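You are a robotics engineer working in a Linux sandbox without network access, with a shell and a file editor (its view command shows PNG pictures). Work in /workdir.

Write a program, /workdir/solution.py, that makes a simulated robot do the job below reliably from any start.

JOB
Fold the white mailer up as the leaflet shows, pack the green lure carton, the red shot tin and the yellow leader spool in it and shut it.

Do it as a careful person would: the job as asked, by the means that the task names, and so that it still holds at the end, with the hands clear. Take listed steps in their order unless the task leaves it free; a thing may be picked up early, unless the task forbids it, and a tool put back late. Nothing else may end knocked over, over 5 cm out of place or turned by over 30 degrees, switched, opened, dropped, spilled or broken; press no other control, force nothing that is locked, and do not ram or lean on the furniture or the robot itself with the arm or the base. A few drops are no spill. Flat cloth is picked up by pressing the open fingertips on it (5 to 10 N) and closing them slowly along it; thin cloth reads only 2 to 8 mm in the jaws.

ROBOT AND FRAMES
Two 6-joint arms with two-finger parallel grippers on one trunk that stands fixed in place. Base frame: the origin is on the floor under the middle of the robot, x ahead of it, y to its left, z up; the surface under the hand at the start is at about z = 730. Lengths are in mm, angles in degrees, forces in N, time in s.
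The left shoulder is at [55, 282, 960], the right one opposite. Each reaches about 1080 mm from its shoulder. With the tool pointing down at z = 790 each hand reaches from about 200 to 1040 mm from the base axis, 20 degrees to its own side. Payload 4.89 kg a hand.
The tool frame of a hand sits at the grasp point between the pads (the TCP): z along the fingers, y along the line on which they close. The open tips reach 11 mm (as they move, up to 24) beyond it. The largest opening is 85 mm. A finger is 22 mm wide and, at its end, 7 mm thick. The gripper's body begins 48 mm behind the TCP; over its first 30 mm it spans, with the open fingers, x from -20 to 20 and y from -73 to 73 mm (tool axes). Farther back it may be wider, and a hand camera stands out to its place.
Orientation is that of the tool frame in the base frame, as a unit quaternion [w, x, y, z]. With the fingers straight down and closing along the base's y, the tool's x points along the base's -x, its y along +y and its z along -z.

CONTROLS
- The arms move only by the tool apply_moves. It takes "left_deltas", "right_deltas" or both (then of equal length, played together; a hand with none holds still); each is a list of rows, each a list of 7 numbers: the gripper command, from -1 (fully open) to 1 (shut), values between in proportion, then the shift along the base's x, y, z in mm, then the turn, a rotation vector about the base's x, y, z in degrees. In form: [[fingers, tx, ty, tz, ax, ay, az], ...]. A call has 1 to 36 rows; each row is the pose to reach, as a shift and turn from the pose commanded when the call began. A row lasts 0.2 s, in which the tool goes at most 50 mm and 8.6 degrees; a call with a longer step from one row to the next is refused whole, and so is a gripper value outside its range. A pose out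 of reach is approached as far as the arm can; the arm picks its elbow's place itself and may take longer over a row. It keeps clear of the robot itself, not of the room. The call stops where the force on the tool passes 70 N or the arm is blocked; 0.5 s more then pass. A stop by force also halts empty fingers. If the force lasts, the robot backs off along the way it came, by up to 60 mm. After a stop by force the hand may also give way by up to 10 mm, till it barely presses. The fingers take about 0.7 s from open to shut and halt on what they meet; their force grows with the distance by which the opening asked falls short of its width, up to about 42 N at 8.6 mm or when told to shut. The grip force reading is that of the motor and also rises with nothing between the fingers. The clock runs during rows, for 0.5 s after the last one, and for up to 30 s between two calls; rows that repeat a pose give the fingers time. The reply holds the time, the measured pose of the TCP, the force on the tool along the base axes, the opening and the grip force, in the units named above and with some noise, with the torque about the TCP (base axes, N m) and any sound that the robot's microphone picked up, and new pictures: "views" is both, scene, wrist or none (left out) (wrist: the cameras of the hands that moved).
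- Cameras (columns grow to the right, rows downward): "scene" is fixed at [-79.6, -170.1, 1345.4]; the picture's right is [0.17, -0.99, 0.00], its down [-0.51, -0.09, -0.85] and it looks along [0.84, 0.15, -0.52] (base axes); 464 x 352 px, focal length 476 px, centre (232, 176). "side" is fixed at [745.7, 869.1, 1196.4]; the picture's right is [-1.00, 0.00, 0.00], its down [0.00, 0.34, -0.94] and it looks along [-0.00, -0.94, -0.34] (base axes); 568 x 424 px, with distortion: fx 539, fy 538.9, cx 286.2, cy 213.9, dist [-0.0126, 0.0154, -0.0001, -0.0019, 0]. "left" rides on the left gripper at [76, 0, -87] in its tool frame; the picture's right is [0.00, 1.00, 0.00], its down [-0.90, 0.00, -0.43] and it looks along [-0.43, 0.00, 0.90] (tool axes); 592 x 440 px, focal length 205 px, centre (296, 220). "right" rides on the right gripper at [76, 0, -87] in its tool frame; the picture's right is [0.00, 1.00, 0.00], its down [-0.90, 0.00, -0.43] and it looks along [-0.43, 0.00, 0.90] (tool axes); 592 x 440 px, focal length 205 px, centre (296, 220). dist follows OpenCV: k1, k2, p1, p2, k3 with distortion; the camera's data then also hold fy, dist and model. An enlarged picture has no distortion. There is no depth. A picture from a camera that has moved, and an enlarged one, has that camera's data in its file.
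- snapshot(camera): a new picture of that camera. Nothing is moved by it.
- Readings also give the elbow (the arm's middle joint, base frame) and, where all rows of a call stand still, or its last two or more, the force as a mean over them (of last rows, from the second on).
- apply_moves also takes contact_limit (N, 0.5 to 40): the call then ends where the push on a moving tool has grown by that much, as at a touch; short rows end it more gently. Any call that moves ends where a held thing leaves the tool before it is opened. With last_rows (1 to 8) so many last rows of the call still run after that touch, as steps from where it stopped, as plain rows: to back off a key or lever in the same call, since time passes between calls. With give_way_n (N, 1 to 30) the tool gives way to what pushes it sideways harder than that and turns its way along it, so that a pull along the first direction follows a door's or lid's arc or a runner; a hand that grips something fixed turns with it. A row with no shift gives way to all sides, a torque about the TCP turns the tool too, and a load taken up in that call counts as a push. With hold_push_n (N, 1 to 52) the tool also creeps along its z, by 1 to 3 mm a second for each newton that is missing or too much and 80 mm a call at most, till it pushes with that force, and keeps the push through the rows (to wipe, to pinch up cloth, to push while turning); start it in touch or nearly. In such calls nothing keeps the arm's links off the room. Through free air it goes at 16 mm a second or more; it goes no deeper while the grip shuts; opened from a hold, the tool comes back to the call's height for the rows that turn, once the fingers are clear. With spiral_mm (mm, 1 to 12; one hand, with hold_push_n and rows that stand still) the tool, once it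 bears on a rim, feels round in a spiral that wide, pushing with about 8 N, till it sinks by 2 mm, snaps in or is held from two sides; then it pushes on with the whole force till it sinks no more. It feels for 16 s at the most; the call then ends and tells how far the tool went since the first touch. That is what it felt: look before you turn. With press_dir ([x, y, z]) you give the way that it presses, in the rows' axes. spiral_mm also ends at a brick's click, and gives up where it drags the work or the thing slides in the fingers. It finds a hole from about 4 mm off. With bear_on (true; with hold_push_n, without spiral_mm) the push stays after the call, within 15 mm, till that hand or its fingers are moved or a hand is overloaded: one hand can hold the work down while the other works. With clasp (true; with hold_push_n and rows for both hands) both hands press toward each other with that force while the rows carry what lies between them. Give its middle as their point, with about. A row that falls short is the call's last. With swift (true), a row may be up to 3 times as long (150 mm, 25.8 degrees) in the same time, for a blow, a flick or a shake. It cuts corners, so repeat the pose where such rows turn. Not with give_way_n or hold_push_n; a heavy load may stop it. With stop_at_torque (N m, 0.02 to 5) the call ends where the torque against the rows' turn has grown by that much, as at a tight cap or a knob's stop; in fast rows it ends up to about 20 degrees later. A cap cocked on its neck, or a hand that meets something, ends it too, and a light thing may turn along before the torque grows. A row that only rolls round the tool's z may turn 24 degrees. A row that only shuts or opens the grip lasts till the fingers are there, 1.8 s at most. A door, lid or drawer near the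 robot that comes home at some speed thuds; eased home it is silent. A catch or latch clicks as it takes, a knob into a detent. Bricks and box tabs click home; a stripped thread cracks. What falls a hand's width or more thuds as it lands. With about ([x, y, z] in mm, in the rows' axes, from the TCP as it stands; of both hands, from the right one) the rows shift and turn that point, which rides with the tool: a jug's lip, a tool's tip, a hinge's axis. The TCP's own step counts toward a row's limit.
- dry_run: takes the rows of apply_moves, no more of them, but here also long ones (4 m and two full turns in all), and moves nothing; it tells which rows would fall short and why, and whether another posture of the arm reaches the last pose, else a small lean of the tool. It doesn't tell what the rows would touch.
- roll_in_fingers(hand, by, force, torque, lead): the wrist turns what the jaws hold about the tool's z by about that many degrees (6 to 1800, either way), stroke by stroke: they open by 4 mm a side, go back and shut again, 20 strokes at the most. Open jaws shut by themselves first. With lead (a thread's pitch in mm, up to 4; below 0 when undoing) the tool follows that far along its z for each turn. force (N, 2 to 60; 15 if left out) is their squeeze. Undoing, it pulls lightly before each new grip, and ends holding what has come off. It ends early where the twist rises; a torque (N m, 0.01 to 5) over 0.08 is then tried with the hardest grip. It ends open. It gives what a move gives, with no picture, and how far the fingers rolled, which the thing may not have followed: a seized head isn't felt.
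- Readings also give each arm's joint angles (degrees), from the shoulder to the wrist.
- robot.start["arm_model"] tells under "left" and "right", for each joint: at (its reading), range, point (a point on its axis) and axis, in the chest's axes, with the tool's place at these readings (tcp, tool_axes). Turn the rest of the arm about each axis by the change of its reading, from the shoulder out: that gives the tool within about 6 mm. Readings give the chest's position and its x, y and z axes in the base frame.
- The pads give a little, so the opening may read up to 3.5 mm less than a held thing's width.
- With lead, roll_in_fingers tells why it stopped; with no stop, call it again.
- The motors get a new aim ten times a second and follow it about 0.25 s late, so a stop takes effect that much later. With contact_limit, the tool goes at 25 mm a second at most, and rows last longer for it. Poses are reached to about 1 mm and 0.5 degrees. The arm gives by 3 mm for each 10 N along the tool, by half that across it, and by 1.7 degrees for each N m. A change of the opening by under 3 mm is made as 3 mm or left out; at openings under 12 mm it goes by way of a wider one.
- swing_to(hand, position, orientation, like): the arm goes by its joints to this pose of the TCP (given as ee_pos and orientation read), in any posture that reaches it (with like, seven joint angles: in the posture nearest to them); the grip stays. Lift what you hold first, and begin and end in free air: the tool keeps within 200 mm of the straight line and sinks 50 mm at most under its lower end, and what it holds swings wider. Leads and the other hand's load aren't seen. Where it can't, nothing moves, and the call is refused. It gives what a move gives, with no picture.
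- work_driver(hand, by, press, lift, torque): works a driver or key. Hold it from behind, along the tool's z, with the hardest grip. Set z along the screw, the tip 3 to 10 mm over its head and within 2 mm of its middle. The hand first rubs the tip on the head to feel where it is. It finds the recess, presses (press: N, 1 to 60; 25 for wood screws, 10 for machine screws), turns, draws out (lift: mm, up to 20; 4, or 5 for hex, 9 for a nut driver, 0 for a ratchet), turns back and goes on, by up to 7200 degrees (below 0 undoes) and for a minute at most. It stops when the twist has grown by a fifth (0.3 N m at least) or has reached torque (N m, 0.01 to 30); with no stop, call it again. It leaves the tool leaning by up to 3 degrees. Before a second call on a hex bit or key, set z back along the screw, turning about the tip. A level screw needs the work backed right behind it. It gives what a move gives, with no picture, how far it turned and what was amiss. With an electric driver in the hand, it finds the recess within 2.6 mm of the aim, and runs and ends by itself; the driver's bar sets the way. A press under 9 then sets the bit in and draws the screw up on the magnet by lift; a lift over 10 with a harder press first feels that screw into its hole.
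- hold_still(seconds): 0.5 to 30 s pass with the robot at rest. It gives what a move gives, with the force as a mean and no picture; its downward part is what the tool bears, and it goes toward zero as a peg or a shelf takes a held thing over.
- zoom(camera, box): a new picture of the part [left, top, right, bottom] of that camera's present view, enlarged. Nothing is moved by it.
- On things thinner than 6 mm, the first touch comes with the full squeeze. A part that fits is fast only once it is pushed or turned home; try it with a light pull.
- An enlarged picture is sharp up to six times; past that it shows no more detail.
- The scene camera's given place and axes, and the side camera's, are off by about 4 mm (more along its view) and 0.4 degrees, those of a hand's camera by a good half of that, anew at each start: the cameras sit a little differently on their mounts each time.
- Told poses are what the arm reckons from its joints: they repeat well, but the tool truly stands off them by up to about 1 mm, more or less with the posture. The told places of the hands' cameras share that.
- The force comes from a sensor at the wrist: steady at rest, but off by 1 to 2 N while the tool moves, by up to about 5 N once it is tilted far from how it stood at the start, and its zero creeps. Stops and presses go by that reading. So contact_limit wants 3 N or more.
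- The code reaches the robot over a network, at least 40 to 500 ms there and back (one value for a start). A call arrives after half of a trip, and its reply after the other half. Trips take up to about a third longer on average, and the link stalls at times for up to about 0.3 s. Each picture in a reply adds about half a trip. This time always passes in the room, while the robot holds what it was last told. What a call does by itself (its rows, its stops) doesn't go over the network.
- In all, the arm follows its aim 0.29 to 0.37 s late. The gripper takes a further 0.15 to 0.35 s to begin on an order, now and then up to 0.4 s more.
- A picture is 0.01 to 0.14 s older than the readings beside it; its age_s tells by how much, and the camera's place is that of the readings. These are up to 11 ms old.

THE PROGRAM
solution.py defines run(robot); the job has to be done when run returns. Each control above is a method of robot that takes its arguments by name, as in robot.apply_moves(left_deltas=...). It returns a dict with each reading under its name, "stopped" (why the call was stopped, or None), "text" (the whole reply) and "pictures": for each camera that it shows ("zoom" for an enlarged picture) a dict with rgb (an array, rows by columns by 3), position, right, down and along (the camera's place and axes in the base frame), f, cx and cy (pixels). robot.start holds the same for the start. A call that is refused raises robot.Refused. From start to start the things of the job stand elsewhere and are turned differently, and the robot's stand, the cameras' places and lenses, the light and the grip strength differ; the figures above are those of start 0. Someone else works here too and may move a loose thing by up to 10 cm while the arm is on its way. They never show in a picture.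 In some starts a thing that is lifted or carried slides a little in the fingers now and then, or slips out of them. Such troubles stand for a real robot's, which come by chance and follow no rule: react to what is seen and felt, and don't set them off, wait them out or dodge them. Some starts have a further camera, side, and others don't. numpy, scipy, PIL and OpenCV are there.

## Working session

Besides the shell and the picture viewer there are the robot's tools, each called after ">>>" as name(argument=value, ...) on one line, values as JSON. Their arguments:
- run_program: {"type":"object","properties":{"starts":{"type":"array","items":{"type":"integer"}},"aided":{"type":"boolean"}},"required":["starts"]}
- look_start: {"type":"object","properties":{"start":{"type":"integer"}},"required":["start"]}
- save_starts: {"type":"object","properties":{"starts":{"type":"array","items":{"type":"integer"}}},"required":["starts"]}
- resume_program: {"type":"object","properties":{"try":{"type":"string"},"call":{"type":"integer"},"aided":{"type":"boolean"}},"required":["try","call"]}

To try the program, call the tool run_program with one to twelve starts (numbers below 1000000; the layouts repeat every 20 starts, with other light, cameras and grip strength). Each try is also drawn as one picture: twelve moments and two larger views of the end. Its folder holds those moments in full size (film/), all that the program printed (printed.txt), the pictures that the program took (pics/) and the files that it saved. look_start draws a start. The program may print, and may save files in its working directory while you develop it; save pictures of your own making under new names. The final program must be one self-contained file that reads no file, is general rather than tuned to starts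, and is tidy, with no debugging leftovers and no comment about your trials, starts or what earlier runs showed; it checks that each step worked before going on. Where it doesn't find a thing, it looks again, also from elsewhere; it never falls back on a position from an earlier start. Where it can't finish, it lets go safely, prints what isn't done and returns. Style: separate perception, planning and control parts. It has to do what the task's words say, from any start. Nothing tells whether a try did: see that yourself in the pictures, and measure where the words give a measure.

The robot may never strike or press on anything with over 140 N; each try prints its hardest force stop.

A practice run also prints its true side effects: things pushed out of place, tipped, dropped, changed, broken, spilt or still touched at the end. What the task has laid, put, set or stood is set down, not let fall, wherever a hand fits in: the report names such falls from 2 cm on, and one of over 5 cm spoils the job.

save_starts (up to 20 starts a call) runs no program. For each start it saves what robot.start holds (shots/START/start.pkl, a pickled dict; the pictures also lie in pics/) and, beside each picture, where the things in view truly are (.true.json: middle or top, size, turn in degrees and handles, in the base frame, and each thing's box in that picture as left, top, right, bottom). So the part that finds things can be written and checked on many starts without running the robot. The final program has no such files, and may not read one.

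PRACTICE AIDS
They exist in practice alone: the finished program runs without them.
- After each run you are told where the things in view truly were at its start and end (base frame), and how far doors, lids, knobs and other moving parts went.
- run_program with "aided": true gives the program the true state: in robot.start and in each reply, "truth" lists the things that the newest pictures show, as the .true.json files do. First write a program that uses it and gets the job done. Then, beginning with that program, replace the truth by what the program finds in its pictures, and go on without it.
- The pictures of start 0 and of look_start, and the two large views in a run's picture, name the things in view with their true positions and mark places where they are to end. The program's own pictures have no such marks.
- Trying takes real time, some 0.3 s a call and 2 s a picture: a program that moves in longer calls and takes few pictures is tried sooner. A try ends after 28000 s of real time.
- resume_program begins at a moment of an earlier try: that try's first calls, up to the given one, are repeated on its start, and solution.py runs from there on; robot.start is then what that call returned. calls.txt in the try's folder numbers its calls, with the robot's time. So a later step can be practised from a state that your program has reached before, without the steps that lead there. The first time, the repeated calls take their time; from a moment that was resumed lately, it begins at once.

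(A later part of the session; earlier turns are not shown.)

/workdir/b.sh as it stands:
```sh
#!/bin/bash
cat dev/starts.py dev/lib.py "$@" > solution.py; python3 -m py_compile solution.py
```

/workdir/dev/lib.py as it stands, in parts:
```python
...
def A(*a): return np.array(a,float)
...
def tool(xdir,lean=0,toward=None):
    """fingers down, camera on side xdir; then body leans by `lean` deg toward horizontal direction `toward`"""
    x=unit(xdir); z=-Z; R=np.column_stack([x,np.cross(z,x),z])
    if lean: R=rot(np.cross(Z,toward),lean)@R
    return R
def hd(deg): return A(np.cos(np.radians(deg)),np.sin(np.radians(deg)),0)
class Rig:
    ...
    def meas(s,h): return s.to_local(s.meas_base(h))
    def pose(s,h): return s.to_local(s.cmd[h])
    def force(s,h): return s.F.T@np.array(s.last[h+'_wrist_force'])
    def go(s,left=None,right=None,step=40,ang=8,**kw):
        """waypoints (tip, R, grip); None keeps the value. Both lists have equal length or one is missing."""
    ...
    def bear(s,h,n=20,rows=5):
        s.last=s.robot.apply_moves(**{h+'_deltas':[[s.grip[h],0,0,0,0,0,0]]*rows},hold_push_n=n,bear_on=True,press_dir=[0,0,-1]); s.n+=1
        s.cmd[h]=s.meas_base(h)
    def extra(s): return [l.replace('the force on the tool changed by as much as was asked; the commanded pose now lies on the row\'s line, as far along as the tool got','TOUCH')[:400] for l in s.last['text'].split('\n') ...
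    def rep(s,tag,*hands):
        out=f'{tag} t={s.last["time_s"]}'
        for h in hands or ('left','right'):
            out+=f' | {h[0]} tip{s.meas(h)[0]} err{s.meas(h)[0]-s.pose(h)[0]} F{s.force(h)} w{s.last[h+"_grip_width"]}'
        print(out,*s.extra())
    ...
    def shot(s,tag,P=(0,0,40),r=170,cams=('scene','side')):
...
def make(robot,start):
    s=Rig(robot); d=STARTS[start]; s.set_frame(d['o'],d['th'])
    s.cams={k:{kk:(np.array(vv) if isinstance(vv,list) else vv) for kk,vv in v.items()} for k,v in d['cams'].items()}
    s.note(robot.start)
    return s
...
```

>>> run_program(starts=[6])

```text
start 6: the program ran to its end; ended at 61 s after 30 calls; force stops 0; side effects: order box is still touched; picture: runs/006_start6/film.png
truly, at the start (base frame, mm): white mailer middle [536.0, -49.0, 731.0], turned -147.0 degrees; green lure carton middle [803.0, 215.0, 738.0], turned -46.0 degrees; white mailer inside top [538.0, -52.0, 733.0], turned -147.0 degrees; red shot tin middle [685.0, 237.0, 738.0], turned -153.0 degrees; yellow leader spool middle [613.0, 178.0, 738.0], turned 153.0 degrees; white mailer lid middle [631.0, -195.0, 731.0], turned to -0.0 degrees (shut 90.0, open 0.0); white mailer right lid wing middle [543.0, -253.0, 731.0], turned to 0.0 degrees (shut 90.0, open 0.0); white mailer back wall middle [584.0, -123.0, 731.0], turned to -0.0 degrees (shut 90.0, open 0.0); white mailer right back ear middle [487.0, -184.0, 731.0], turned to 0.0 degrees (shut 90.0, open 0.0); white mailer tuck flap middle [677.0, -265.0, 731.0], turned to -0.0 degrees (shut 90.0, open 0.0); white mailer left lid wing middle [720.0, -138.0, 731.0], turned to 0.0 degrees (shut 90.0, open 0.0); white mailer right outer wall middle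 [431.0, -117.0, 731.0], turned to -0.0 degrees (shut 90.0, open 0.0); white mailer left back ear middle [680.0, -59.0, 731.0], turned to 0.0 degrees (shut 90.0, open 0.0); white mailer right wall top middle [402.0, -136.0, 731.0], turned to 0.0 degrees (shut 90.0, open 0.0); white mailer right inner wall middle [374.0, -155.0, 731.0], turned to 0.0 degrees (shut 90.0, open 0.0); white mailer left outer wall middle [641.0, 19.0, 731.0], turned to -0.0 degrees (shut 90.0, open 0.0)
truly, at the end (base frame, mm): white mailer middle [537.0, -49.0, 731.0], turned -147.0 degrees; green lure carton middle [803.0, 215.0, 738.0], turned -46.0 degrees; white mailer inside top [539.0, -52.0, 733.0], turned -147.0 degrees; red shot tin middle [685.0, 237.0, 738.0], turned -153.0 degrees; yellow leader spool middle [613.0, 178.0, 738.0], turned 153.0 degrees; white mailer front wall middle [489.0, 25.0, 732.0], turned to 0.0 degrees (shut 90.0, open 0.0); white mailer right outer wall middle [432.0, -117.0, 732.0], turned to 0.0 degrees (shut 90.0, open 0.0); white mailer right back ear middle [488.0, -184.0, 732.0], turned to 0.0 degrees (shut 90.0, open 0.0); white mailer back wall middle [585.0, -123.0, 731.0], turned to 0.0 degrees (shut 90.0, open 0.0); white mailer right wall top middle [403.0, -136.0, 732.0], turned to -0.0 degrees (shut 90.0, open 0.0); white mailer left front ear middle [586.0, 86.0, 732.0], turned to -0.0 degrees (shut 90.0, open 0.0); white mailer right front ear middle [393.0, -39.0, 732.0], turned to 0.0 degrees (shut 90.0, open 0.0); white mailer right inner wall middle [374.0, -155.0, 732.0], turned to -0.0 degrees (shut 90.0, open 0.0); white mailer right lid wing middle [544.0, -253.0, 731.0], turned to 0.0 degrees (shut 90.0, open 0.0); white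 mailer lid middle [632.0, -195.0, 732.0], turned to -0.0 degrees (shut 90.0, open 0.0); white mailer left outer wall middle [641.0, 19.0, 732.0], turned to -0.0 degrees (shut 90.0, open 0.0)
truly, parts that move: white mailer lid turns from 90 (shut) to 0 (open) degrees: -0 at the start, -0 to -0 on the way, -0 at the end; white mailer right lid wing turns from 90 (shut) to 0 (open) degrees: 0 at the start, 0 to 0 on the way, 0 at the end; white mailer back wall turns from 90 (shut) to 0 (open) degrees: -0 at the start, -0 to -0 on the way, 0 at the end; white mailer right back ear turns from 90 (shut) to 0 (open) degrees: 0 at the start, 0 to 0 on the way, 0 at the end; white mailer tuck flap turns from 90 (shut) to 0 (open) degrees: -0 at the start, -0 to -0 on the way, -0 at the end; white mailer left lid wing turns from 90 (shut) to 0 (open) degrees: 0 at the start, 0 to 0 on the way, 0 at the end; white mailer right outer wall turns from 90 (shut) to 0 (open) degrees: -0 at the start, -0 to -0 on the way, 0 at the end; white mailer left back ear turns from 90 (shut) to 0 (open) degrees: 0 at the start, 0 to 0 on the way, 0 at the end
press R t=7.3 | r tip[55.4 19.1  7.2] err[0. 0. 0.] F[ 3.3 -3.  25.8] w0.0
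    tip 
inner10 table at [ -29.4 -128.6    0.7]
edge at [ -29.4 -127.     0.8] ['stopped in row 4 (left hand): TOUCH']
    inner10 
  SHORT left 16.0 []
inner10 t=25.7 | l tip[-29.9 -67.    9.5] err[-0.5 15.9 -0.9] F[-0.1 -0.4  0.7] w85.2
    inner10 
outer0 table at [ -29.8 -128.1   -0.1]
edge at [ -29.5 -127.1    0.1] ['stopped in row 4 (left hand): TOUCH']
    outer0 
  SHORT left 19.1 []
outer0 t=41.8 | l tip[ -30.1 -115.    14.6] err[-0.6 19.1 -0.5] F[-0.4 -0.8 -0.4] w0.0
    outer0 
side0 table at [ -29.5 -128.3   -0.3]
edge at [ -29.6 -128.2    0. ] ['stopped in row 3 (left hand): TOUCH']
    side0 
  SHORT left 19.4 []
side0 t=58.7 | l tip[ -29.6 -119.7   14.9] err[ 0.  19.4 -0.1] F[-0.3 -1.1 -0.4] w0.0
    side0
```

View /workdir/runs/006_start6/sheet.jpg

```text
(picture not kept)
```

```bash
cd /workdir; cat > dev/e1.py <<'E'
def run(robot):
    s=make(robot,6)
    RH=tool(hd(0),30,hd(30))
    s.go(left=((0,-135,120),tool(hd(-90)),1),right=((55,20,120),RH,1))
    s.go(right=((55,20,12),))
    s.bear('right',30,8)
    E=-119.4
    def trial(name,R,g,off,pre,z0):
        d=R@off
        s.go(left=(A(-30,E-8,50)-d,R,g)); s.go(left=(A(-30,E-8,8)-d,))
        s.go(left=(A(-30,E-8,z0)-d,),step=2)
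        way=[(A(-30,E+pre,z0)-d,)]*4
        for a in (2,4,6,9,12,15,18):
            way.append((A(-30,E+pre+63*(1-np.cos(np.radians(a))),z0+63*np.sin(np.radians(a)))-d,))
        s.go(left=way,step=2); s.rep(name,'left')
        s.shot(name,(-30,-118,15),45,cams=('side',))
        s.go(left=(s.pose('left')[0]-Y*15,)); s.shot(name,(-30,-118,15),45,cams=('side',))
        if s.truth['white mailer front wall'][0]['now']>0.4:
            s.go(left=((-30,-130,40),tool(hd(-90)),1)); s.go(left=[((-30,-110,40),),((-30,-110,1),),((-30,-110,1),),((-30,-110,40),)],step=10)
    trial('outer0',tool(hd(180)),1,7*tool(hd(180)).T@Y,2,0.6)
    trial('side0',tool(hd(-90)),1,11*tool(hd(-90)).T@Y,2,0.6)
    trial('inner0',tool(hd(180),5,-Y),-1,A(0,0,-13)+42.5*tool(hd(180)).T@-Y,2,1.0)
    trial('inner10',tool(hd(180),10,-Y),-1,A(0,0,-13)+42.5*tool(hd(180)).T@-Y,3,1.2)
E
./b.sh dev/e1.py
```

```text
(no output)
```

>>> run_program(starts=[6], aided=true)

```text
start 6: the program ran to its end; ended at 82 s after 35 calls; force stops 0; side effects: order box is still touched; picture: runs/007_start6/film.png
truly, at the start (base frame, mm): white mailer middle [536.0, -49.0, 731.0], turned -147.0 degrees; green lure carton middle [803.0, 215.0, 738.0], turned -46.0 degrees; white mailer inside top [538.0, -52.0, 733.0], turned -147.0 degrees; red shot tin middle [685.0, 237.0, 738.0], turned -153.0 degrees; yellow leader spool middle [613.0, 178.0, 738.0], turned 153.0 degrees; white mailer lid middle [631.0, -195.0, 731.0], turned to -0.0 degrees (shut 90.0, open 0.0); white mailer right lid wing middle [543.0, -253.0, 731.0], turned to 0.0 degrees (shut 90.0, open 0.0); white mailer back wall middle [584.0, -123.0, 731.0], turned to -0.0 degrees (shut 90.0, open 0.0); white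 mailer right back ear middle [487.0, -184.0, 731.0], turned to 0.0 degrees (shut 90.0, open 0.0); white mailer tuck flap middle [677.0, -265.0, 731.0], turned to -0.0 degrees (shut 90.0, open 0.0); white mailer left lid wing middle [720.0, -138.0, 731.0], turned to 0.0 degrees (shut 90.0, open 0.0); white mailer right outer wall middle [431.0, -117.0, 731.0], turned to -0.0 degrees (shut 90.0, open 0.0); white mailer left back ear middle [680.0, -59.0, 731.0], turned to 0.0 degrees (shut 90.0, open 0.0); white mailer right wall top middle [402.0, -136.0, 731.0], turned to 0.0 degrees (shut 90.0, open 0.0); white mailer right inner wall middle [374.0, -155.0, 731.0], turned to 0.0 degrees (shut 90.0, open 0.0); white mailer left outer wall middle [641.0, 19.0, 731.0], turned to -0.0 degrees (shut 90.0, open 0.0)
truly, at the end (base frame, mm): white mailer middle [537.0, -49.0, 731.0], turned -147.0 degrees; green lure carton middle [803.0, 215.0, 738.0], turned -46.0 degrees; white mailer inside top [539.0, -52.0, 733.0], turned -147.0 degrees; red shot tin middle [685.0, 237.0, 738.0], turned -153.0 degrees; yellow leader spool middle [613.0, 178.0, 738.0], turned 153.0 degrees; white mailer front wall middle [489.0, 24.0, 732.0], turned to 0.0 degrees (shut 90.0, open 0.0); white mailer right outer wall middle [432.0, -117.0, 732.0], turned to 0.1 degrees (shut 90.0, open 0.0); white mailer right back ear middle [488.0, -184.0, 732.0], turned to 0.1 degrees (shut 90.0, open 0.0); white mailer left front ear middle [586.0, 86.0, 732.0], turned to 0.0 degrees (shut 90.0, open 0.0); white mailer back wall middle [585.0, -123.0, 731.0], turned to 0.0 degrees (shut 90.0, open 0.0); white mailer right wall top middle [403.0, -136.0, 732.0], turned to -0.0 degrees (shut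 90.0, open 0.0); white mailer right front ear middle [394.0, -39.0, 732.0], turned to 0.0 degrees (shut 90.0, open 0.0); white mailer right inner wall middle [374.0, -155.0, 732.0], turned to -0.0 degrees (shut 90.0, open 0.0); white mailer left outer wall middle [642.0, 19.0, 732.0], turned to 0.0 degrees (shut 90.0, open 0.0); white mailer right lid wing middle [544.0, -253.0, 732.0], turned to 0.0 degrees (shut 90.0, open 0.0); white mailer left wall top middle [671.0, 38.0, 732.0], turned to -0.0 degrees (shut 90.0, open 0.0)
truly, parts that move: white mailer lid turns from 90 (shut) to 0 (open) degrees: -0 at the start, -0 to -0 on the way, -0 at the end; white mailer right lid wing turns from 90 (shut) to 0 (open) degrees: 0 at the start, 0 to 0 on the way, 0 at the end; white mailer back wall turns from 90 (shut) to 0 (open) degrees: -0 at the start, -0 to -0 on the way, 0 at the end; white mailer right back ear turns from 90 (shut) to 0 (open) degrees: 0 at the start, 0 to 0.1 on the way, 0.1 at the end; white mailer tuck flap turns from 90 (shut) to 0 (open) degrees: -0 at the start, -0 to -0 on the way, -0 at the end; white mailer left lid wing turns from 90 (shut) to 0 (open) degrees: 0 at the start, 0 to 0 on the way, 0 at the end; white mailer right outer wall turns from 90 (shut) to 0 (open) degrees: -0 at the start, -0 to 0.1 on the way, 0.1 at the end; white mailer left back ear turns from 90 (shut) to 0 (open) degrees: 0 at the start, 0 to 0 on the way, 0 at the end
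outer0 t=20.6 | l tip[ -30.  -120.5   20.3] err[-0.   0.8  0.2] F[-0.4 -0.3  0.3] w0.0
    outer0 M[ 0.2 -0.   1. ] yaw-0 tilt0
    outer0 M[ 0.2 -0.   1. ] yaw-0 tilt0
side0 t=36.2 | l tip[ -30.3 -125.2   20.5] err[-0.3  0.2  0.4] F[-0.  -0.6  0.2] w0.0
    side0 M[-0.7  0.5  1. ] yaw-0 tilt0 FW=1
    side0 M[-0.7  0.5  1. ] yaw-0 tilt0 FW=1
inner0 t=56.4 | l tip[-30.9 -70.7  11.6] err[-0.9  0.2  0.4] F[-0.4 -1.  -0.1] w85.2
    inner0 M[-0.7  0.5  1. ] yaw-0 tilt0 FW=1
    inner0 M[-0.7  0.5  1. ] yaw-0 tilt0 FW=1
inner10 t=79.0 | l tip[-30.6 -69.1  15.6] err[-0.6  0.1  0.3] F[-0.1 -0.   1. ] w85.2
    inner10 M[-0.7  0.5  1. ] yaw-0 tilt0
    inner10 M[-0.7  0.5  1. ] yaw-0 tilt0
```

```bash
cd /workdir; cat > dev/e1.py <<'E'
def run(robot):
    s=make(robot,6)
    RH=tool(hd(0),30,hd(30))
    s.go(left=((0,-135,120),tool(hd(-90)),1),right=((55,20,120),RH,1))
    s.go(right=((55,20,12),))
    s.bear('right',40,8)
    E=-119.4
    def trial(name,R,g,off,z0):
        d=R@off
        s.go(left=(A(-30,E-8,50)-d,R,g)); s.go(left=(A(-30,E-8,8)-d,))
        s.go(left=(A(-30,E-8,z0)-d,),step=2)
        def st(pre,z):
            s.go(left=(A(-30,E+pre,z0+z)-d,),step=2); print(name,pre,z,s.meas('left')[0]+d-A(-30,E,0),s.force('left'),s.force('right'),*s.extra())
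        for pre in (-2,0,1,2,3,4): st(pre,0)
        s.shot(name,(-30,-118,15),35,cams=('side',))
        for z in (1,2,3,5): st(4,z)
        s.shot(name,(-30,-118,15),35,cams=('side',))
        s.go(left=(s.pose('left')[0]-Y*15,))
    trial('outer0',tool(hd(180)),1,7*tool(hd(180)).T@Y,0.6)
    trial('side0',tool(hd(-90)),1,11*tool(hd(-90)).T@Y,0.6)
    trial('inner5',tool(hd(180),5,-Y),-1,A(0,0,-13)+42.5*tool(hd(180)).T@-Y,1.0)
E
./b.sh dev/e1.py
```

```text
(no output)
```

>>> run_program(starts=[6], aided=true)

```text
start 6: the program ran to its end; ended at 80 s after 51 calls; force stops 0; side effects: order box is still touched; picture: runs/008_start6/film.png
truly, at the start (base frame, mm): white mailer middle [536.0, -49.0, 731.0], turned -147.0 degrees; green lure carton middle [803.0, 215.0, 738.0], turned -46.0 degrees; white mailer inside top [538.0, -52.0, 733.0], turned -147.0 degrees; red shot tin middle [685.0, 237.0, 738.0], turned -153.0 degrees; yellow leader spool middle [613.0, 178.0, 738.0], turned 153.0 degrees; white mailer lid middle [631.0, -195.0, 731.0], turned to -0.0 degrees (shut 90.0, open 0.0); white mailer right lid wing middle [543.0, -253.0, 731.0], turned to 0.0 degrees (shut 90.0, open 0.0); white mailer back wall middle [584.0, -123.0, 731.0], turned to -0.0 degrees (shut 90.0, open 0.0); white mailer right back ear middle [487.0, -184.0, 731.0], turned to 0.0 degrees (shut 90.0, open 0.0); white mailer tuck flap middle [677.0, -265.0, 731.0], turned to -0.0 degrees (shut 90.0, open 0.0); white mailer left lid wing middle [720.0, -138.0, 731.0], turned to 0.0 degrees (shut 90.0, open 0.0); white mailer right outer wall middle [431.0, -117.0, 731.0], turned to -0.0 degrees (shut 90.0, open 0.0); white mailer left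 back ear middle [680.0, -59.0, 731.0], turned to 0.0 degrees (shut 90.0, open 0.0); white mailer right wall top middle [402.0, -136.0, 731.0], turned to 0.0 degrees (shut 90.0, open 0.0); white mailer right inner wall middle [374.0, -155.0, 731.0], turned to 0.0 degrees (shut 90.0, open 0.0); white mailer left outer wall middle [641.0, 19.0, 731.0], turned to -0.0 degrees (shut 90.0, open 0.0)
truly, at the end (base frame, mm): white mailer middle [538.0, -50.0, 731.0], turned -147.0 degrees; green lure carton middle [803.0, 215.0, 738.0], turned -46.0 degrees; white mailer inside top [540.0, -53.0, 733.0], turned -147.0 degrees; red shot tin middle [685.0, 237.0, 738.0], turned -153.0 degrees; yellow leader spool middle [613.0, 178.0, 738.0], turned 153.0 degrees; white mailer front wall middle [490.0, 24.0, 732.0], turned to 0.7 degrees (shut 90.0, open 0.0); white mailer right outer wall middle [433.0, -117.0, 732.0], turned to 0.1 degrees (shut 90.0, open 0.0); white mailer right back ear middle [488.0, -185.0, 732.0], turned to 0.1 degrees (shut 90.0, open 0.0); white mailer left front ear middle [587.0, 86.0, 732.0], turned to -0.0 degrees (shut 90.0, open 0.0); white mailer back wall middle [585.0, -124.0, 731.0], turned to 0.0 degrees (shut 90.0, open 0.0); white mailer right wall top middle [403.0, -136.0, 732.0], turned to -0.0 degrees (shut 90.0, open 0.0); white mailer right front ear middle [394.0, -39.0, 732.0], turned to 0.0 degrees (shut 90.0, open 0.0); white mailer left outer wall middle [643.0, 18.0, 732.0], turned to -0.0 degrees (shut 90.0, open 0.0); white mailer right inner wall middle [374.0, -155.0, 732.0], turned to -0.0 degrees (shut 90.0, open 0.0); white mailer right lid wing middle [544.0, -254.0, 732.0], turned to 0.0 degrees (shut 90.0,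 open 0.0); white mailer left wall top middle [672.0, 37.0, 732.0], turned to -0.0 degrees (shut 90.0, open 0.0)
truly, parts that move: white mailer lid turns from 90 (shut) to 0 (open) degrees: -0 at the start, -0 to -0 on the way, -0 at the end; white mailer right lid wing turns from 90 (shut) to 0 (open) degrees: 0 at the start, 0 to 0 on the way, 0 at the end; white mailer back wall turns from 90 (shut) to 0 (open) degrees: -0 at the start, -0 to -0 on the way, 0 at the end; white mailer right back ear turns from 90 (shut) to 0 (open) degrees: 0 at the start, 0 to 0.1 on the way, 0.1 at the end; white mailer tuck flap turns from 90 (shut) to 0 (open) degrees: -0 at the start, -0 to -0 on the way, -0 at the end; white mailer left lid wing turns from 90 (shut) to 0 (open) degrees: 0 at the start, 0 to 0 on the way, 0 at the end; white mailer right outer wall turns from 90 (shut) to 0 (open) degrees: -0 at the start, -0 to 0.1 on the way, 0.1 at the end; white mailer left back ear turns from 90 (shut) to 0 (open) degrees: 0 at the start, 0 to 0 on the way, 0 at the end
outer0 -2 0 [ 0.3 -2.1  0.8] [-1.5 -0.3 -0.4] [ 4.8 -4.2 38.7]
outer0 0 0 [-0.2 -0.5  1.4] [-1.1 -0.6 -0.3] [ 4.6 -4.3 39.2]
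outer0 1 0 [-0.3  0.7  0.6] [-0.3 -0.3 -0.3] [ 4.6 -3.9 38.5]
outer0 2 0 [-0.   1.5  0.9] [-0.3 -0.8  0. ] [ 4.6 -4.2 39.2]
outer0 3 0 [-0.1  3.1  2.1] [-0.4 -2.7  4. ] [ 4.6 -3.9 38.4]
outer0 4 0 [-0.5  3.9  2.4] [ 0.1 -2.8  4.2] [ 4.3 -3.8 38.4]
    outer0 M[-0.7  0.5  1. ] yaw-0 tilt0
outer0 4 1 [-0.4  3.9  2.6] [-1.1  0.6  2.4] [ 4.4 -4.2 38.9]
outer0 4 2 [-0.6  4.   2.8] [0.  0.  0.1] [ 4.2 -4.  38.7]
outer0 4 3 [-0.6  3.7  3.2] [-0.4 -0.4 -0.6] [ 4.1 -4.  39. ]
outer0 4 5 [-0.2  4.9  5.8] [-0.5 -0.2 -0.3] [ 4.2 -3.8 38.7]
    outer0 M[-0.7  0.5  1. ] yaw-0 tilt0
side0 -2 0 [-0.7 -1.8  0.4] [-0.5 -0.6  0. ] [ 4.1 -4.2 39.1]
side0 0 0 [0.2 0.3 0.8] [-0.3 -0.5  0.3] [ 3.9 -3.5 38.7]
side0 1 0 [0.1 0.6 0.5] [-0.6 -3.3  0.2] [ 3.7 -3.6 38.8]
side0 2 0 [-0.   0.7  0.5] [ 1.  -4.9  0.1] [ 3.9 -3.7 38. ]
side0 3 0 [-0.3  0.6  0.4] [-0.7 -6.7  0.3] [ 3.8 -3.3 38.7]
side0 4 0 [-0.4  0.7  0.4] [-2.1 -9.3  1. ] [ 3.7 -3.1 38.6]
    side0 M[-0.7  0.5  1. ] yaw-0 tilt0
side0 4 1 [-0.6  0.9  0.8] [-2.4 -8.8 -0.2] [ 3.8 -2.7 38.5]
side0 4 2 [-0.3  1.   1.3] [-0.5 -6.7 -0.5] [ 3.7 -2.2 38.2]
side0 4 3 [-0.8  1.4  2.7] [-0.9 -6.2 -1. ] [ 3.5 -2.4 38.5]
side0 4 5 [-0.9  1.4  4.1] [-1.2 -5.9 -1.7] [ 4.1 -2.2 38.7]
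    side0 M[-0.7  0.5  1. ] yaw-0 tilt0 FW=3
inner5 -2 0 [-0.6 -2.4  1.2] [ 0.5 -0.5  0. ] [ 3.3 -2.5 38.4]
inner5 0 0 [-0.4 -0.   1. ] [-0.  -1.3  0.4] [ 3.2 -2.7 38.5]
inner5 1 0 [-0.2  1.   1.3] [-0.6 -0.8  0.2] [ 3.  -2.3 38.5]
inner5 2 0 [-0.3  1.8  0.8] [-1.  -2.   0.7] [ 3.3 -2.3 39. ]
inner5 3 0 [-0.4  2.   0.9] [-1.3 -4.2  0.2] [ 3.2 -2.3 38.3]
inner5 4 0 [-0.3  2.1  0.9] [-1.1 -4.4  0.4] [ 3.4 -2.  38.4]
    inner5 M[-1.5  1.   1. ] yaw-0 tilt0 FW=1
inner5 4 1 [-0.4  2.   1.5] [-1.1 -4.4  0.1] [ 3.  -1.6 38.2]
inner5 4 2 [-0.6  2.1  2.6] [-1.2 -4.5 -0.6] [ 3.2 -2.2 38.2]
inner5 4 3 [-0.4  2.3  3.4] [-1.3 -3.9 -1.1] [ 3.3 -1.8 38.2]
inner5 4 5 [-0.4  2.3  5.5] [-1.3 -3.3 -0.3] [ 2.9 -1.8 38.3]
    inner5 M[-0.9  1.9  1. ] yaw-0 tilt0 FW=5
```

```bash
cd /workdir; cat > dev/e1.py <<'E'
def run(robot):
    s=make(robot,6)
    RH=tool(hd(0),30,hd(40))
    s.go(left=((0,-135,120),tool(hd(-90)),1),right=((55,35,120),RH,1))
    s.go(right=((55,35,12),))
    s.bear('right',40,8)
    E=-119.4; H=-56.4
    R=tool(hd(-90)); d=11*Y; z0=0.6; pre=5
    s.go(left=(A(-30,E-8,8)-d,R,1))
    s.go(left=(A(-30,E-8,z0)-d,),step=2)
    way=[(A(-30,E+pre,z0)-d,)]*2
    for a in (3,6,9,12,15,20,25,30,35,40,45):
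        way.append((A(-30,H-(63-pre)*np.cos(np.radians(a)),z0+(63-pre)*np.sin(np.radians(a)))-d,))
    s.go(left=way,step=2); s.rep('45','left')
    V=dict(P=(-10,-70,30),r=90,cams=('side',))
    s.shot('45',**V)
    s.go(left=(A(-30,H-3,35)-d,),step=4); s.rep('90','left'); s.shot('90',**V)
    s.go(left=(A(-30,E,35)-d,),step=8); s.shot('rel',**V)
    robot.hold_still(seconds=10); s.shot('rel10',**V)
    for a in (110,130,150,170):
        q=A(-30,H-45*np.cos(np.radians(a))-2*np.sin(np.radians(a)),2+45*np.sin(np.radians(a))-2*np.cos(np.radians(a)))
        s.go(left=[(A(-30,E,25)-d,),(A(-30,H-25,35)-d,),(A(-30,H,45)-d,),(q-d,),(q-d,)],step=8); s.rep(str(a),'left'); s.shot(str(a),**V)
        s.go(left=[(A(-30,H,50)-d,),(A(-30,E,50)-d,)],step=8); s.shot('rel',**V)
    robot.hold_still(seconds=20); s.shot('rel20',**V)
E
./b.sh dev/e1.py
```

```text
(no output)
```

>>> run_program(starts=[6], aided=true)

```text
start 6: the program ran to its end; ended at 102 s after 31 calls; force stops 0; side effects: order box is still touched; picture: runs/009_start6/film.png
truly, at the start (base frame, mm): white mailer middle [536.0, -49.0, 731.0], turned -147.0 degrees; green lure carton middle [803.0, 215.0, 738.0], turned -46.0 degrees; white mailer inside top [538.0, -52.0, 733.0], turned -147.0 degrees; red shot tin middle [685.0, 237.0, 738.0], turned -153.0 degrees; yellow leader spool middle [613.0, 178.0, 738.0], turned 153.0 degrees; white mailer lid middle [631.0, -195.0, 731.0], turned to -0.0 degrees (shut 90.0, open 0.0); white mailer right lid wing middle [543.0, -253.0, 731.0], turned to 0.0 degrees (shut 90.0, open 0.0); white mailer back wall middle [584.0, -123.0, 731.0], turned to -0.0 degrees (shut 90.0, open 0.0); white mailer right back ear middle [487.0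, -184.0, 731.0], turned to 0.0 degrees (shut 90.0, open 0.0); white mailer tuck flap middle [677.0, -265.0, 731.0], turned to -0.0 degrees (shut 90.0, open 0.0); white mailer left lid wing middle [720.0, -138.0, 731.0], turned to 0.0 degrees (shut 90.0, open 0.0); white mailer right outer wall middle [431.0, -117.0, 731.0], turned to -0.0 degrees (shut 90.0, open 0.0); white mailer left back ear middle [680.0, -59.0, 731.0], turned to 0.0 degrees (shut 90.0, open 0.0); white mailer right wall top middle [402.0, -136.0, 731.0], turned to 0.0 degrees (shut 90.0, open 0.0); white mailer right inner wall middle [374.0, -155.0, 731.0], turned to 0.0 degrees (shut 90.0, open 0.0); white mailer left outer wall middle [641.0, 19.0, 731.0], turned to -0.0 degrees (shut 90.0, open 0.0)
truly, at the end (base frame, mm): white mailer middle [538.0, -50.0, 731.0], turned -148.0 degrees; green lure carton middle [803.0, 215.0, 738.0], turned -46.0 degrees; white mailer inside top [540.0, -53.0, 733.0], turned -148.0 degrees; red shot tin middle [685.0, 237.0, 738.0], turned -153.0 degrees; yellow leader spool middle [613.0, 178.0, 738.0], turned 153.0 degrees; white mailer right back ear middle [488.0, -185.0, 732.0], turned to 0.1 degrees (shut 90.0, open 0.0); white mailer right outer wall middle [433.0, -117.0, 732.0], turned to 0.1 degrees (shut 90.0, open 0.0); white mailer back wall middle [585.0, -124.0, 732.0], turned to 0.1 degrees (shut 90.0, open 0.0); white mailer front wall middle [491.0, 24.0, 732.0], turned to -0.0 degrees (shut 90.0, open 0.0); white mailer right wall top middle [403.0, -136.0, 732.0], turned to -0.0 degrees (shut 90.0, open 0.0); white mailer left front ear middle [589.0, 85.0, 732.0], turned to -0.0 degrees (shut 90.0, open 0.0); white mailer right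 inner wall middle [374.0, -154.0, 732.0], turned to -0.0 degrees (shut 90.0, open 0.0); white mailer right lid wing middle [543.0, -254.0, 732.0], turned to 0.0 degrees (shut 90.0, open 0.0); white mailer right front ear middle [395.0, -38.0, 732.0], turned to 0.0 degrees (shut 90.0, open 0.0); white mailer lid middle [632.0, -197.0, 732.0], turned to -0.1 degrees (shut 90.0, open 0.0); white mailer left outer wall middle [644.0, 17.0, 732.0], turned to 0.2 degrees (shut 90.0, open 0.0)
truly, parts that move: white mailer lid turns from 90 (shut) to 0 (open) degrees: -0 at the start, -0.1 to -0 on the way, -0.1 at the end; white mailer right lid wing turns from 90 (shut) to 0 (open) degrees: 0 at the start, 0 to 0 on the way, 0 at the end; white mailer back wall turns from 90 (shut) to 0 (open) degrees: -0 at the start, -0 to 0.1 on the way, 0.1 at the end; white mailer right back ear turns from 90 (shut) to 0 (open) degrees: 0 at the start, 0 to 0.1 on the way, 0.1 at the end; white mailer tuck flap turns from 90 (shut) to 0 (open) degrees: -0 at the start, -0 to -0 on the way, -0 at the end; white mailer left lid wing turns from 90 (shut) to 0 (open) degrees: 0 at the start, 0 to 0 on the way, 0 at the end; white mailer right outer wall turns from 90 (shut) to 0 (open) degrees: -0 at the start, -0 to 0.1 on the way, 0.1 at the end; white mailer left back ear turns from 90 (shut) to 0 (open) degrees: 0 at the start, 0 to 0 on the way, -0 at the end
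45 t=19.6 | l tip[ -29.  -109.1   42.1] err[ 1.  -0.7  0.5] F[-0.  -0.8  0.4] w0.0
    45 M[-0.9  1.9  1. ] yaw-1 tilt0
90 t=23.5 | l tip[-30.  -70.5  35.4] err[ 0.  -0.1  0.4] F[-0.1 -1.1  0.9] w0.0
    90 M[-0.9  1.9  1. ] yaw-1 tilt0
    rel M[-0.9  1.9  1. ] yaw-1 tilt0
    rel10 M[-0.9  1.9  1. ] yaw-1 tilt0
110 t=43.5 | l tip[-29.7 -54.   45.4] err[ 0.3 -0.1  0.4] F[-0.6  0.  -0.3] w0.0
    110 M[-0.9  1.9  1. ] yaw-1 tilt0
    rel M[-0.9  1.9  1. ] yaw-1 tilt0
130 t=53.1 | l tip[-29.5 -40.1  38. ] err[ 0.5 -0.1  0.2] F[-0.2 -1.   0.2] w0.0
    130 M[-0.9  1.9  1. ] yaw-1 tilt0
    rel M[-0.9  1.9  1. ] yaw-1 tilt0
150 t=63.2 | l tip[-29.6 -29.5  26.3] err[ 0.4 -0.1  0.1] F[-0.7 -0.5 -0.5] w0.0
    150 M[-0.9  1.9  1. ] yaw-1 tilt0
    rel M[-0.9  1.9  1. ] yaw-1 tilt0
170 t=74.1 | l tip[-29.4 -23.6  12.3] err[ 0.6 -0.2  0.5] F[ 0.1 -0.7  0.3] w0.0
    170 M[-0.9  1.9  1. ] yaw-1 tilt0
    rel M[-0.9  1.9  1. ] yaw-1 tilt0
    rel20 M[-0.9  1.9  1. ] yaw-1 tilt0
```

```bash
cd /workdir; cat > dev/e1.py <<'E'
def run(robot):
    s=make(robot,6)
    RH=tool(hd(0),30,hd(40))
    s.go(left=((0,-135,120),tool(hd(-90)),1),right=((55,35,120),RH,1))
    s.go(right=((55,35,12),))
    s.bear('right',40,8)
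    E=-119.4; H=-56.4
    R=tool(hd(180),8,-Y); d=R@(A(0,0,-13)+42.5*tool(hd(180)).T@-Y); z0=1.0; pre=7
    s.go(left=(A(-30,E-8,30)-d,R,-1))
    s.go(left=[(A(-30,E-8,8)-d,)])
    s.go(left=(A(-30,E-8,z0)-d,),step=2)
    for a in (0,3,6,10,15,20,25,30,40,50):
        s.go(left=(A(-30,H-(63-pre)*np.cos(np.radians(a)),z0+(63-pre)*np.sin(np.radians(a)))-d,),step=4)
        print(a,s.meas('left')[0]+d,s.force('left'),s.force('right'),s.last['left_grip_width'],*s.extra())
        if a in (0,6,15,30,50):
            s.shot(str(a),s.meas('left')[0]+d,30,cams=('side',))
    V=dict(P=(-10,-70,30),r=90,cams=('side',))
    s.go(left=(s.pose('left')[0]-Y*15,),step=8); s.shot('rel',**V)
E
./b.sh dev/e1.py
```

```text
(no output)
```

>>> run_program(starts=[6], aided=true)

```text
start 6: the program ran to its end; ended at 36 s after 23 calls; force stops 0; side effects: order box is still touched; picture: runs/010_start6/film.png
truly, at the start (base frame, mm): white mailer middle [536.0, -49.0, 731.0], turned -147.0 degrees; green lure carton middle [803.0, 215.0, 738.0], turned -46.0 degrees; white mailer inside top [538.0, -52.0, 733.0], turned -147.0 degrees; red shot tin middle [685.0, 237.0, 738.0], turned -153.0 degrees; yellow leader spool middle [613.0, 178.0, 738.0], turned 153.0 degrees; white mailer lid middle [631.0, -195.0, 731.0], turned to -0.0 degrees (shut 90.0, open 0.0); white mailer right lid wing middle [543.0, -253.0, 731.0], turned to 0.0 degrees (shut 90.0, open 0.0); white mailer back wall middle [584.0, -123.0, 731.0], turned to -0.0 degrees (shut 90.0, open 0.0); white mailer right back ear middle [487.0, -184.0, 731.0], turned to 0.0 degrees (shut 90.0, open 0.0); white mailer tuck flap middle [677.0, -265.0, 731.0], turned to -0.0 degrees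 (shut 90.0, open 0.0); white mailer left lid wing middle [720.0, -138.0, 731.0], turned to 0.0 degrees (shut 90.0, open 0.0); white mailer right outer wall middle [431.0, -117.0, 731.0], turned to -0.0 degrees (shut 90.0, open 0.0); white mailer left back ear middle [680.0, -59.0, 731.0], turned to 0.0 degrees (shut 90.0, open 0.0); white mailer right wall top middle [402.0, -136.0, 731.0], turned to 0.0 degrees (shut 90.0, open 0.0); white mailer right inner wall middle [374.0, -155.0, 731.0], turned to 0.0 degrees (shut 90.0, open 0.0); white mailer left outer wall middle [641.0, 19.0, 731.0], turned to -0.0 degrees (shut 90.0, open 0.0)
truly, at the end (base frame, mm): white mailer middle [537.0, -49.0, 731.0], turned -147.0 degrees; green lure carton middle [803.0, 215.0, 738.0], turned -46.0 degrees; white mailer inside top [539.0, -52.0, 733.0], turned -147.0 degrees; red shot tin middle [685.0, 237.0, 738.0], turned -153.0 degrees; yellow leader spool middle [613.0, 178.0, 738.0], turned 153.0 degrees; white mailer front wall middle [489.0, 24.0, 732.0], turned to -0.0 degrees (shut 90.0, open 0.0); white mailer right back ear middle [488.0, -184.0, 732.0], turned to 0.1 degrees (shut 90.0, open 0.0); white mailer right outer wall middle [432.0, -117.0, 732.0], turned to 0.1 degrees (shut 90.0, open 0.0); white mailer back wall middle [585.0, -123.0, 731.0], turned to 0.1 degrees (shut 90.0, open 0.0); white mailer left front ear middle [586.0, 86.0, 732.0], turned to -0.0 degrees (shut 90.0, open 0.0); white mailer right wall top middle [403.0, -136.0, 732.0], turned to -0.0 degrees (shut 90.0, open 0.0); white mailer left outer wall middle [641.0, 19.0, 732.0], turned to -0.0 degrees (shut 90.0, open 0.0); white mailer right inner wall middle [374.0, -155.0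, 732.0], turned to -0.0 degrees (shut 90.0, open 0.0); white mailer right lid wing middle [544.0, -253.0, 732.0], turned to 0.0 degrees (shut 90.0, open 0.0); white mailer right front ear middle [393.0, -39.0, 732.0], turned to 0.0 degrees (shut 90.0, open 0.0); white mailer lid middle [632.0, -195.0, 732.0], turned to -0.0 degrees (shut 90.0, open 0.0)
truly, parts that move: white mailer lid turns from 90 (shut) to 0 (open) degrees: -0 at the start, -0 to -0 on the way, -0 at the end; white mailer right lid wing turns from 90 (shut) to 0 (open) degrees: 0 at the start, 0 to 0 on the way, 0 at the end; white mailer back wall turns from 90 (shut) to 0 (open) degrees: -0 at the start, -0 to 0.1 on the way, 0.1 at the end; white mailer right back ear turns from 90 (shut) to 0 (open) degrees: 0 at the start, 0 to 0.1 on the way, 0.1 at the end; white mailer tuck flap turns from 90 (shut) to 0 (open) degrees: -0 at the start, -0 to -0 on the way, -0 at the end; white mailer left lid wing turns from 90 (shut) to 0 (open) degrees: 0 at the start, 0 to 0 on the way, 0 at the end; white mailer right outer wall turns from 90 (shut) to 0 (open) degrees: -0 at the start, -0 to 0.1 on the way, 0.1 at the end; white mailer left back ear turns from 90 (shut) to 0 (open) degrees: 0 at the start, 0 to 0 on the way, -0 at the end
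0 [ -29.6 -113.3    2.8] [-1.  -3.3  4.5] [ 4.3 -4.4 38.4] 85.2
    0 M[ 0.2 -0.   1. ] yaw-0 tilt0
3 [ -29.5 -112.     4.1] [-1.4 -1.5  0.5] [ 4.4 -4.6 38.3] 85.2
6 [ -29.9 -112.2    7.3] [-0.2 -1.3  0.4] [ 4.6 -4.3 38.4] 85.2
    6 M[ 0.2 -0.   1. ] yaw-0 tilt0
10 [ -29.7 -111.1   10.8] [ 0.  -0.9  0.3] [ 4.4 -4.6 39.1] 85.2
15 [ -29.4 -110.4   15.8] [-0.6 -0.7  0.8] [ 4.1 -4.6 38.2] 85.2
    15 M[-0.7  0.5  1. ] yaw-0 tilt0
20 [ -29.5 -109.    20.7] [-0.5 -0.4  1.1] [ 4.  -4.4 38.6] 85.2
25 [ -29.6 -107.    25.7] [-0.9 -1.4  0.5] [ 4.  -4.1 38.5] 85.2
30 [ -29.6 -105.    29.5] [-0.8 -0.9  0.9] [ 4.2 -4.3 38. ] 85.2
    30 M[-0.7  0.5  1. ] yaw-0 tilt0
40 [-29.5 -99.3  37.3] [-0.8 -0.5 -0.1] [ 4.1 -3.8 38.4] 85.2
50 [-29.4 -92.1  44.7] [-0.5 -0.4 -0.1] [ 3.4 -3.9 38.1] 85.2
    50 M[-0.7  0.5  1. ] yaw-0 tilt0
    rel M[-0.7  0.5  1. ] yaw-0 tilt0
```

```bash
cd /workdir; cat > dev/e1.py <<'E'
def run(robot):
    s=make(robot,6)
    RH=tool(hd(0),30,hd(40))
    s.go(left=((0,-135,120),tool(hd(-90)),1),right=((55,35,120),RH,1))
    s.go(right=((55,35,12),))
    s.bear('right',40,8)
    E=-119.4; H=-56.4
    def fw(): return s.truth['white mailer front wall'][0]['now']
    def trial(name,R,g,off,z0,pre):
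        d=R@off
        s.go(left=(A(-30,E-8,30)-d,R,g))
        s.go(left=[(A(-30,E-8,8)-d,)])
        s.go(left=(A(-30,E-4,z0)-d,),step=2)
        for a in (0,3,6,10,15,20,30):
            s.go(left=(A(-30,H-(63-pre)*np.cos(np.radians(a)),z0+(63-pre)*np.sin(np.radians(a)))-d,),step=2)
            print(name,a,(s.meas('left')[0]+d)[1:],s.force('left')[1:],*s.extra())
            if a>3 and s.force('left')[1]>-1.5: break
        s.shot(name,s.meas('left')[0]+d,30,cams=('side',))
        s.go(left=(s.pose('left')[0]-Y*15,),step=8)
        return fw()>15
    inner=A(0,0,-13)+42.5*tool(hd(180)).T@-Y
    for t in (('in0',tool(hd(180)),-1,inner,-1,6),('in4',tool(hd(180),4,-Y),-1,inner,-1,6),('side0',tool(hd(-90)),1,11*tool(hd(-90)).T@Y,-1,6),('side5',tool(hd(-90),4,-Y),1,11*tool(hd(-90)).T@Y,0,6)):
        if trial(*t): break
    else: return
    V=dict(P=(-10,-70,30),r=90,cams=('side',))
    s.shot('rel',**V)
    d=11*Y
    s.go(left=[(s.pose('left')[0]+Z*60,),(A(-30,E-15,80)-d,tool(hd(-90)),1)]); s.go(left=(A(-30,E-15,2)-d,))
    s.go(left=[(A(-30,H-25,35)-d,),(A(-30,H-3,35)-d,)],step=4); s.rep('90','left'); s.shot('90',**V)
    s.go(left=(A(-30,E,35)-d,),step=8); s.shot('rel',**V)
    robot.hold_still(seconds=10); s.shot('rel10',**V)
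    for a in (110,130,150,170):
        q=A(-30,H-45*np.cos(np.radians(a))-2*np.sin(np.radians(a)),2+45*np.sin(np.radians(a))-2*np.cos(np.radians(a)))
        s.go(left=[(A(-30,E,25)-d,),(A(-30,H-25,35)-d,),(A(-30,H,45)-d,),(q-d,),(q-d,)],step=8); s.rep(str(a),'left'); s.shot(str(a),**V)
        s.go(left=[(A(-30,H,50)-d,),(A(-30,E,50)-d,)],step=8); s.shot('rel',**V)
    robot.hold_still(seconds=20); s.shot('rel20',**V)
E
./b.sh dev/e1.py
```

```text
(no output)
```

>>> run_program(starts=[6], aided=true)

```text
start 6: the program ran to its end; ended at 133 s after 50 calls; force stops 0; side effects: order box is still touched; picture: runs/011_start6/film.png
truly, at the start (base frame, mm): white mailer middle [536.0, -49.0, 731.0], turned -147.0 degrees; green lure carton middle [803.0, 215.0, 738.0], turned -46.0 degrees; white mailer inside top [538.0, -52.0, 733.0], turned -147.0 degrees; red shot tin middle [685.0, 237.0, 738.0], turned -153.0 degrees; yellow leader spool middle [613.0, 178.0, 738.0], turned 153.0 degrees; white mailer lid middle [631.0, -195.0, 731.0], turned to -0.0 degrees (shut 90.0, open 0.0); white mailer right lid wing middle [543.0, -253.0, 731.0], turned to 0.0 degrees (shut 90.0, open 0.0); white mailer back wall middle [584.0, -123.0, 731.0], turned to -0.0 degrees (shut 90.0, open 0.0); white mailer right back ear middle [487.0, -184.0, 731.0], turned to 0.0 degrees (shut 90.0, open 0.0); white mailer tuck flap middle [677.0, -265.0, 731.0], turned to -0.0 degrees (shut 90.0, open 0.0); white mailer left lid wing middle [720.0, -138.0, 731.0], turned to 0.0 degrees (shut 90.0, open 0.0); white mailer right outer wall middle [431.0, -117.0, 731.0], turned to -0.0 degrees (shut 90.0, open 0.0); white mailer left back ear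 middle [680.0, -59.0, 731.0], turned to 0.0 degrees (shut 90.0, open 0.0); white mailer right wall top middle [402.0, -136.0, 731.0], turned to 0.0 degrees (shut 90.0, open 0.0); white mailer right inner wall middle [374.0, -155.0, 731.0], turned to 0.0 degrees (shut 90.0, open 0.0); white mailer left outer wall middle [641.0, 19.0, 731.0], turned to -0.0 degrees (shut 90.0, open 0.0)
truly, at the end (base frame, mm): white mailer middle [539.0, -51.0, 731.0], turned -148.0 degrees; green lure carton middle [803.0, 215.0, 738.0], turned -46.0 degrees; white mailer inside top [541.0, -54.0, 733.0], turned -148.0 degrees; red shot tin middle [685.0, 237.0, 738.0], turned -153.0 degrees; yellow leader spool middle [613.0, 178.0, 738.0], turned 153.0 degrees; white mailer right back ear middle [487.0, -185.0, 732.0], turned to 0.1 degrees (shut 90.0, open 0.0); white mailer right outer wall middle [433.0, -117.0, 732.0], turned to 0.1 degrees (shut 90.0, open 0.0); white mailer back wall middle [586.0, -126.0, 731.0], turned to 0.1 degrees (shut 90.0, open 0.0); white mailer front wall middle [493.0, 23.0, 736.0], turned to 7.5 degrees (shut 90.0, open 0.0); white mailer right wall top middle [403.0, -135.0, 732.0], turned to -0.0 degrees (shut 90.0, open 0.0); white mailer left front ear middle [592.0, 83.0, 735.0], turned to -0.0 degrees (shut 90.0, open 0.0); white mailer right inner wall middle [374.0, -153.0, 732.0], turned to -0.0 degrees (shut 90.0, open 0.0); white mailer right front ear middle [396.0, -38.0, 735.0], turned to 0.0 degrees (shut 90.0, open 0.0); white mailer right lid wing middle [542.0, -255.0, 732.0], turned to 0.0 degrees (shut 90.0, open 0.0); white mailer lid middle [631.0, -199.0, 732.0], turned to -0.1 degrees (shut 90.0, open 0.0); white mailer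 left outer wall middle [646.0, 15.0, 732.0], turned to 0.1 degrees (shut 90.0, open 0.0)
truly, parts that move: white mailer lid turns from 90 (shut) to 0 (open) degrees: -0 at the start, -0.1 to -0 on the way, -0.1 at the end; white mailer right lid wing turns from 90 (shut) to 0 (open) degrees: 0 at the start, 0 to 0 on the way, 0 at the end; white mailer back wall turns from 90 (shut) to 0 (open) degrees: -0 at the start, -0 to 0.1 on the way, 0.1 at the end; white mailer right back ear turns from 90 (shut) to 0 (open) degrees: 0 at the start, 0 to 0.1 on the way, 0.1 at the end; white mailer tuck flap turns from 90 (shut) to 0 (open) degrees: -0 at the start, -0 to -0 on the way, -0 at the end; white mailer left lid wing turns from 90 (shut) to 0 (open) degrees: 0 at the start, 0 to 0 on the way, 0 at the end; white mailer right outer wall turns from 90 (shut) to 0 (open) degrees: -0 at the start, -0 to 0.1 on the way, 0.1 at the end; white mailer left back ear turns from 90 (shut) to 0 (open) degrees: 0 at the start, 0 to 0 on the way, 0 at the end
in0 0 [-117.1    0.7] [-13.9   4.8]
in0 3 [-117.     2.1] [-11.5   1.2]
in0 6 [-116.9    4.4] [-0.4 -0.3] stopped in row 2 (left hand): the held thing left the tool; the commanded pose is now the measured one
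    in0 M[-0.9  1.9  1. ] yaw-1 tilt0 FW=1
in4 0 [-116.6   -0.6] [-10.1   4.1]
in4 3 [-116.1    0.5] [-8.8 -0.8]
in4 6 [-115.7    3.3] [-9.7 -1. ]
in4 10 [-115.1    7.5] [-8.4 -1.4]
in4 15 [-113.7   12.2] [-9.1 -1.7]
in4 20 [-112.6   15.9] [-9.5 -1.6]
in4 30 [-108.6   26.3] [-10.4   0.1]
    in4 M[-1.2  3.3  1. ] yaw-1 tilt0 FW=25
    rel M[-1.2  3.3  1. ] yaw-1 tilt0 FW=7
90 t=53.7 | l tip[-29.7 -69.7  34.7] err[ 0.3  0.7 -0.3] F[-0.2 -0.6 -0.4] w0.0
    90 M[-1.2  3.3  1. ] yaw-1 tilt0 FW=7
    rel M[-1.2  3.3  1. ] yaw-1 tilt0 FW=7
    rel10 M[-1.2  3.3  1. ] yaw-1 tilt0 FW=7
110 t=73.8 | l tip[-30.3 -53.7  44.6] err[-0.3  0.2 -0.4] F[-0.2 -0.7 -0.1] w0.0
    110 M[-1.2  3.3  1. ] yaw-1 tilt0 FW=7
    rel M[-1.2  3.3  1. ] yaw-1 tilt0 FW=7
130 t=83.3 | l tip[-30.4 -39.3  37.2] err[-0.4  0.7 -0.6] F[-0.2 -1.   0.4] w0.0
    130 M[-1.2  3.3  1. ] yaw-1 tilt0 FW=7
    rel M[-1.2  3.3  1. ] yaw-1 tilt0 FW=7
150 t=93.5 | l tip[-30.4 -28.3  25.7] err[-0.4  1.1 -0.5] F[-0.  -0.9 -0.3] w0.0
    150 M[-1.2  3.3  1. ] yaw-1 tilt0 FW=8
    rel M[-1.2  3.3  1. ] yaw-1 tilt0 FW=8
170 t=104.6 | l tip[-30.2 -22.8  12. ] err[-0.2  0.6  0.2] F[-1.3 -0.6  0.1] w0.0
    170 M[-1.2  3.3  1. ] yaw-1 tilt0 FW=8
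    rel M[-1.2  3.3  1. ] yaw-1 tilt0 FW=8
    rel20 M[-1.2  3.3  1. ] yaw-1 tilt0 FW=8
```

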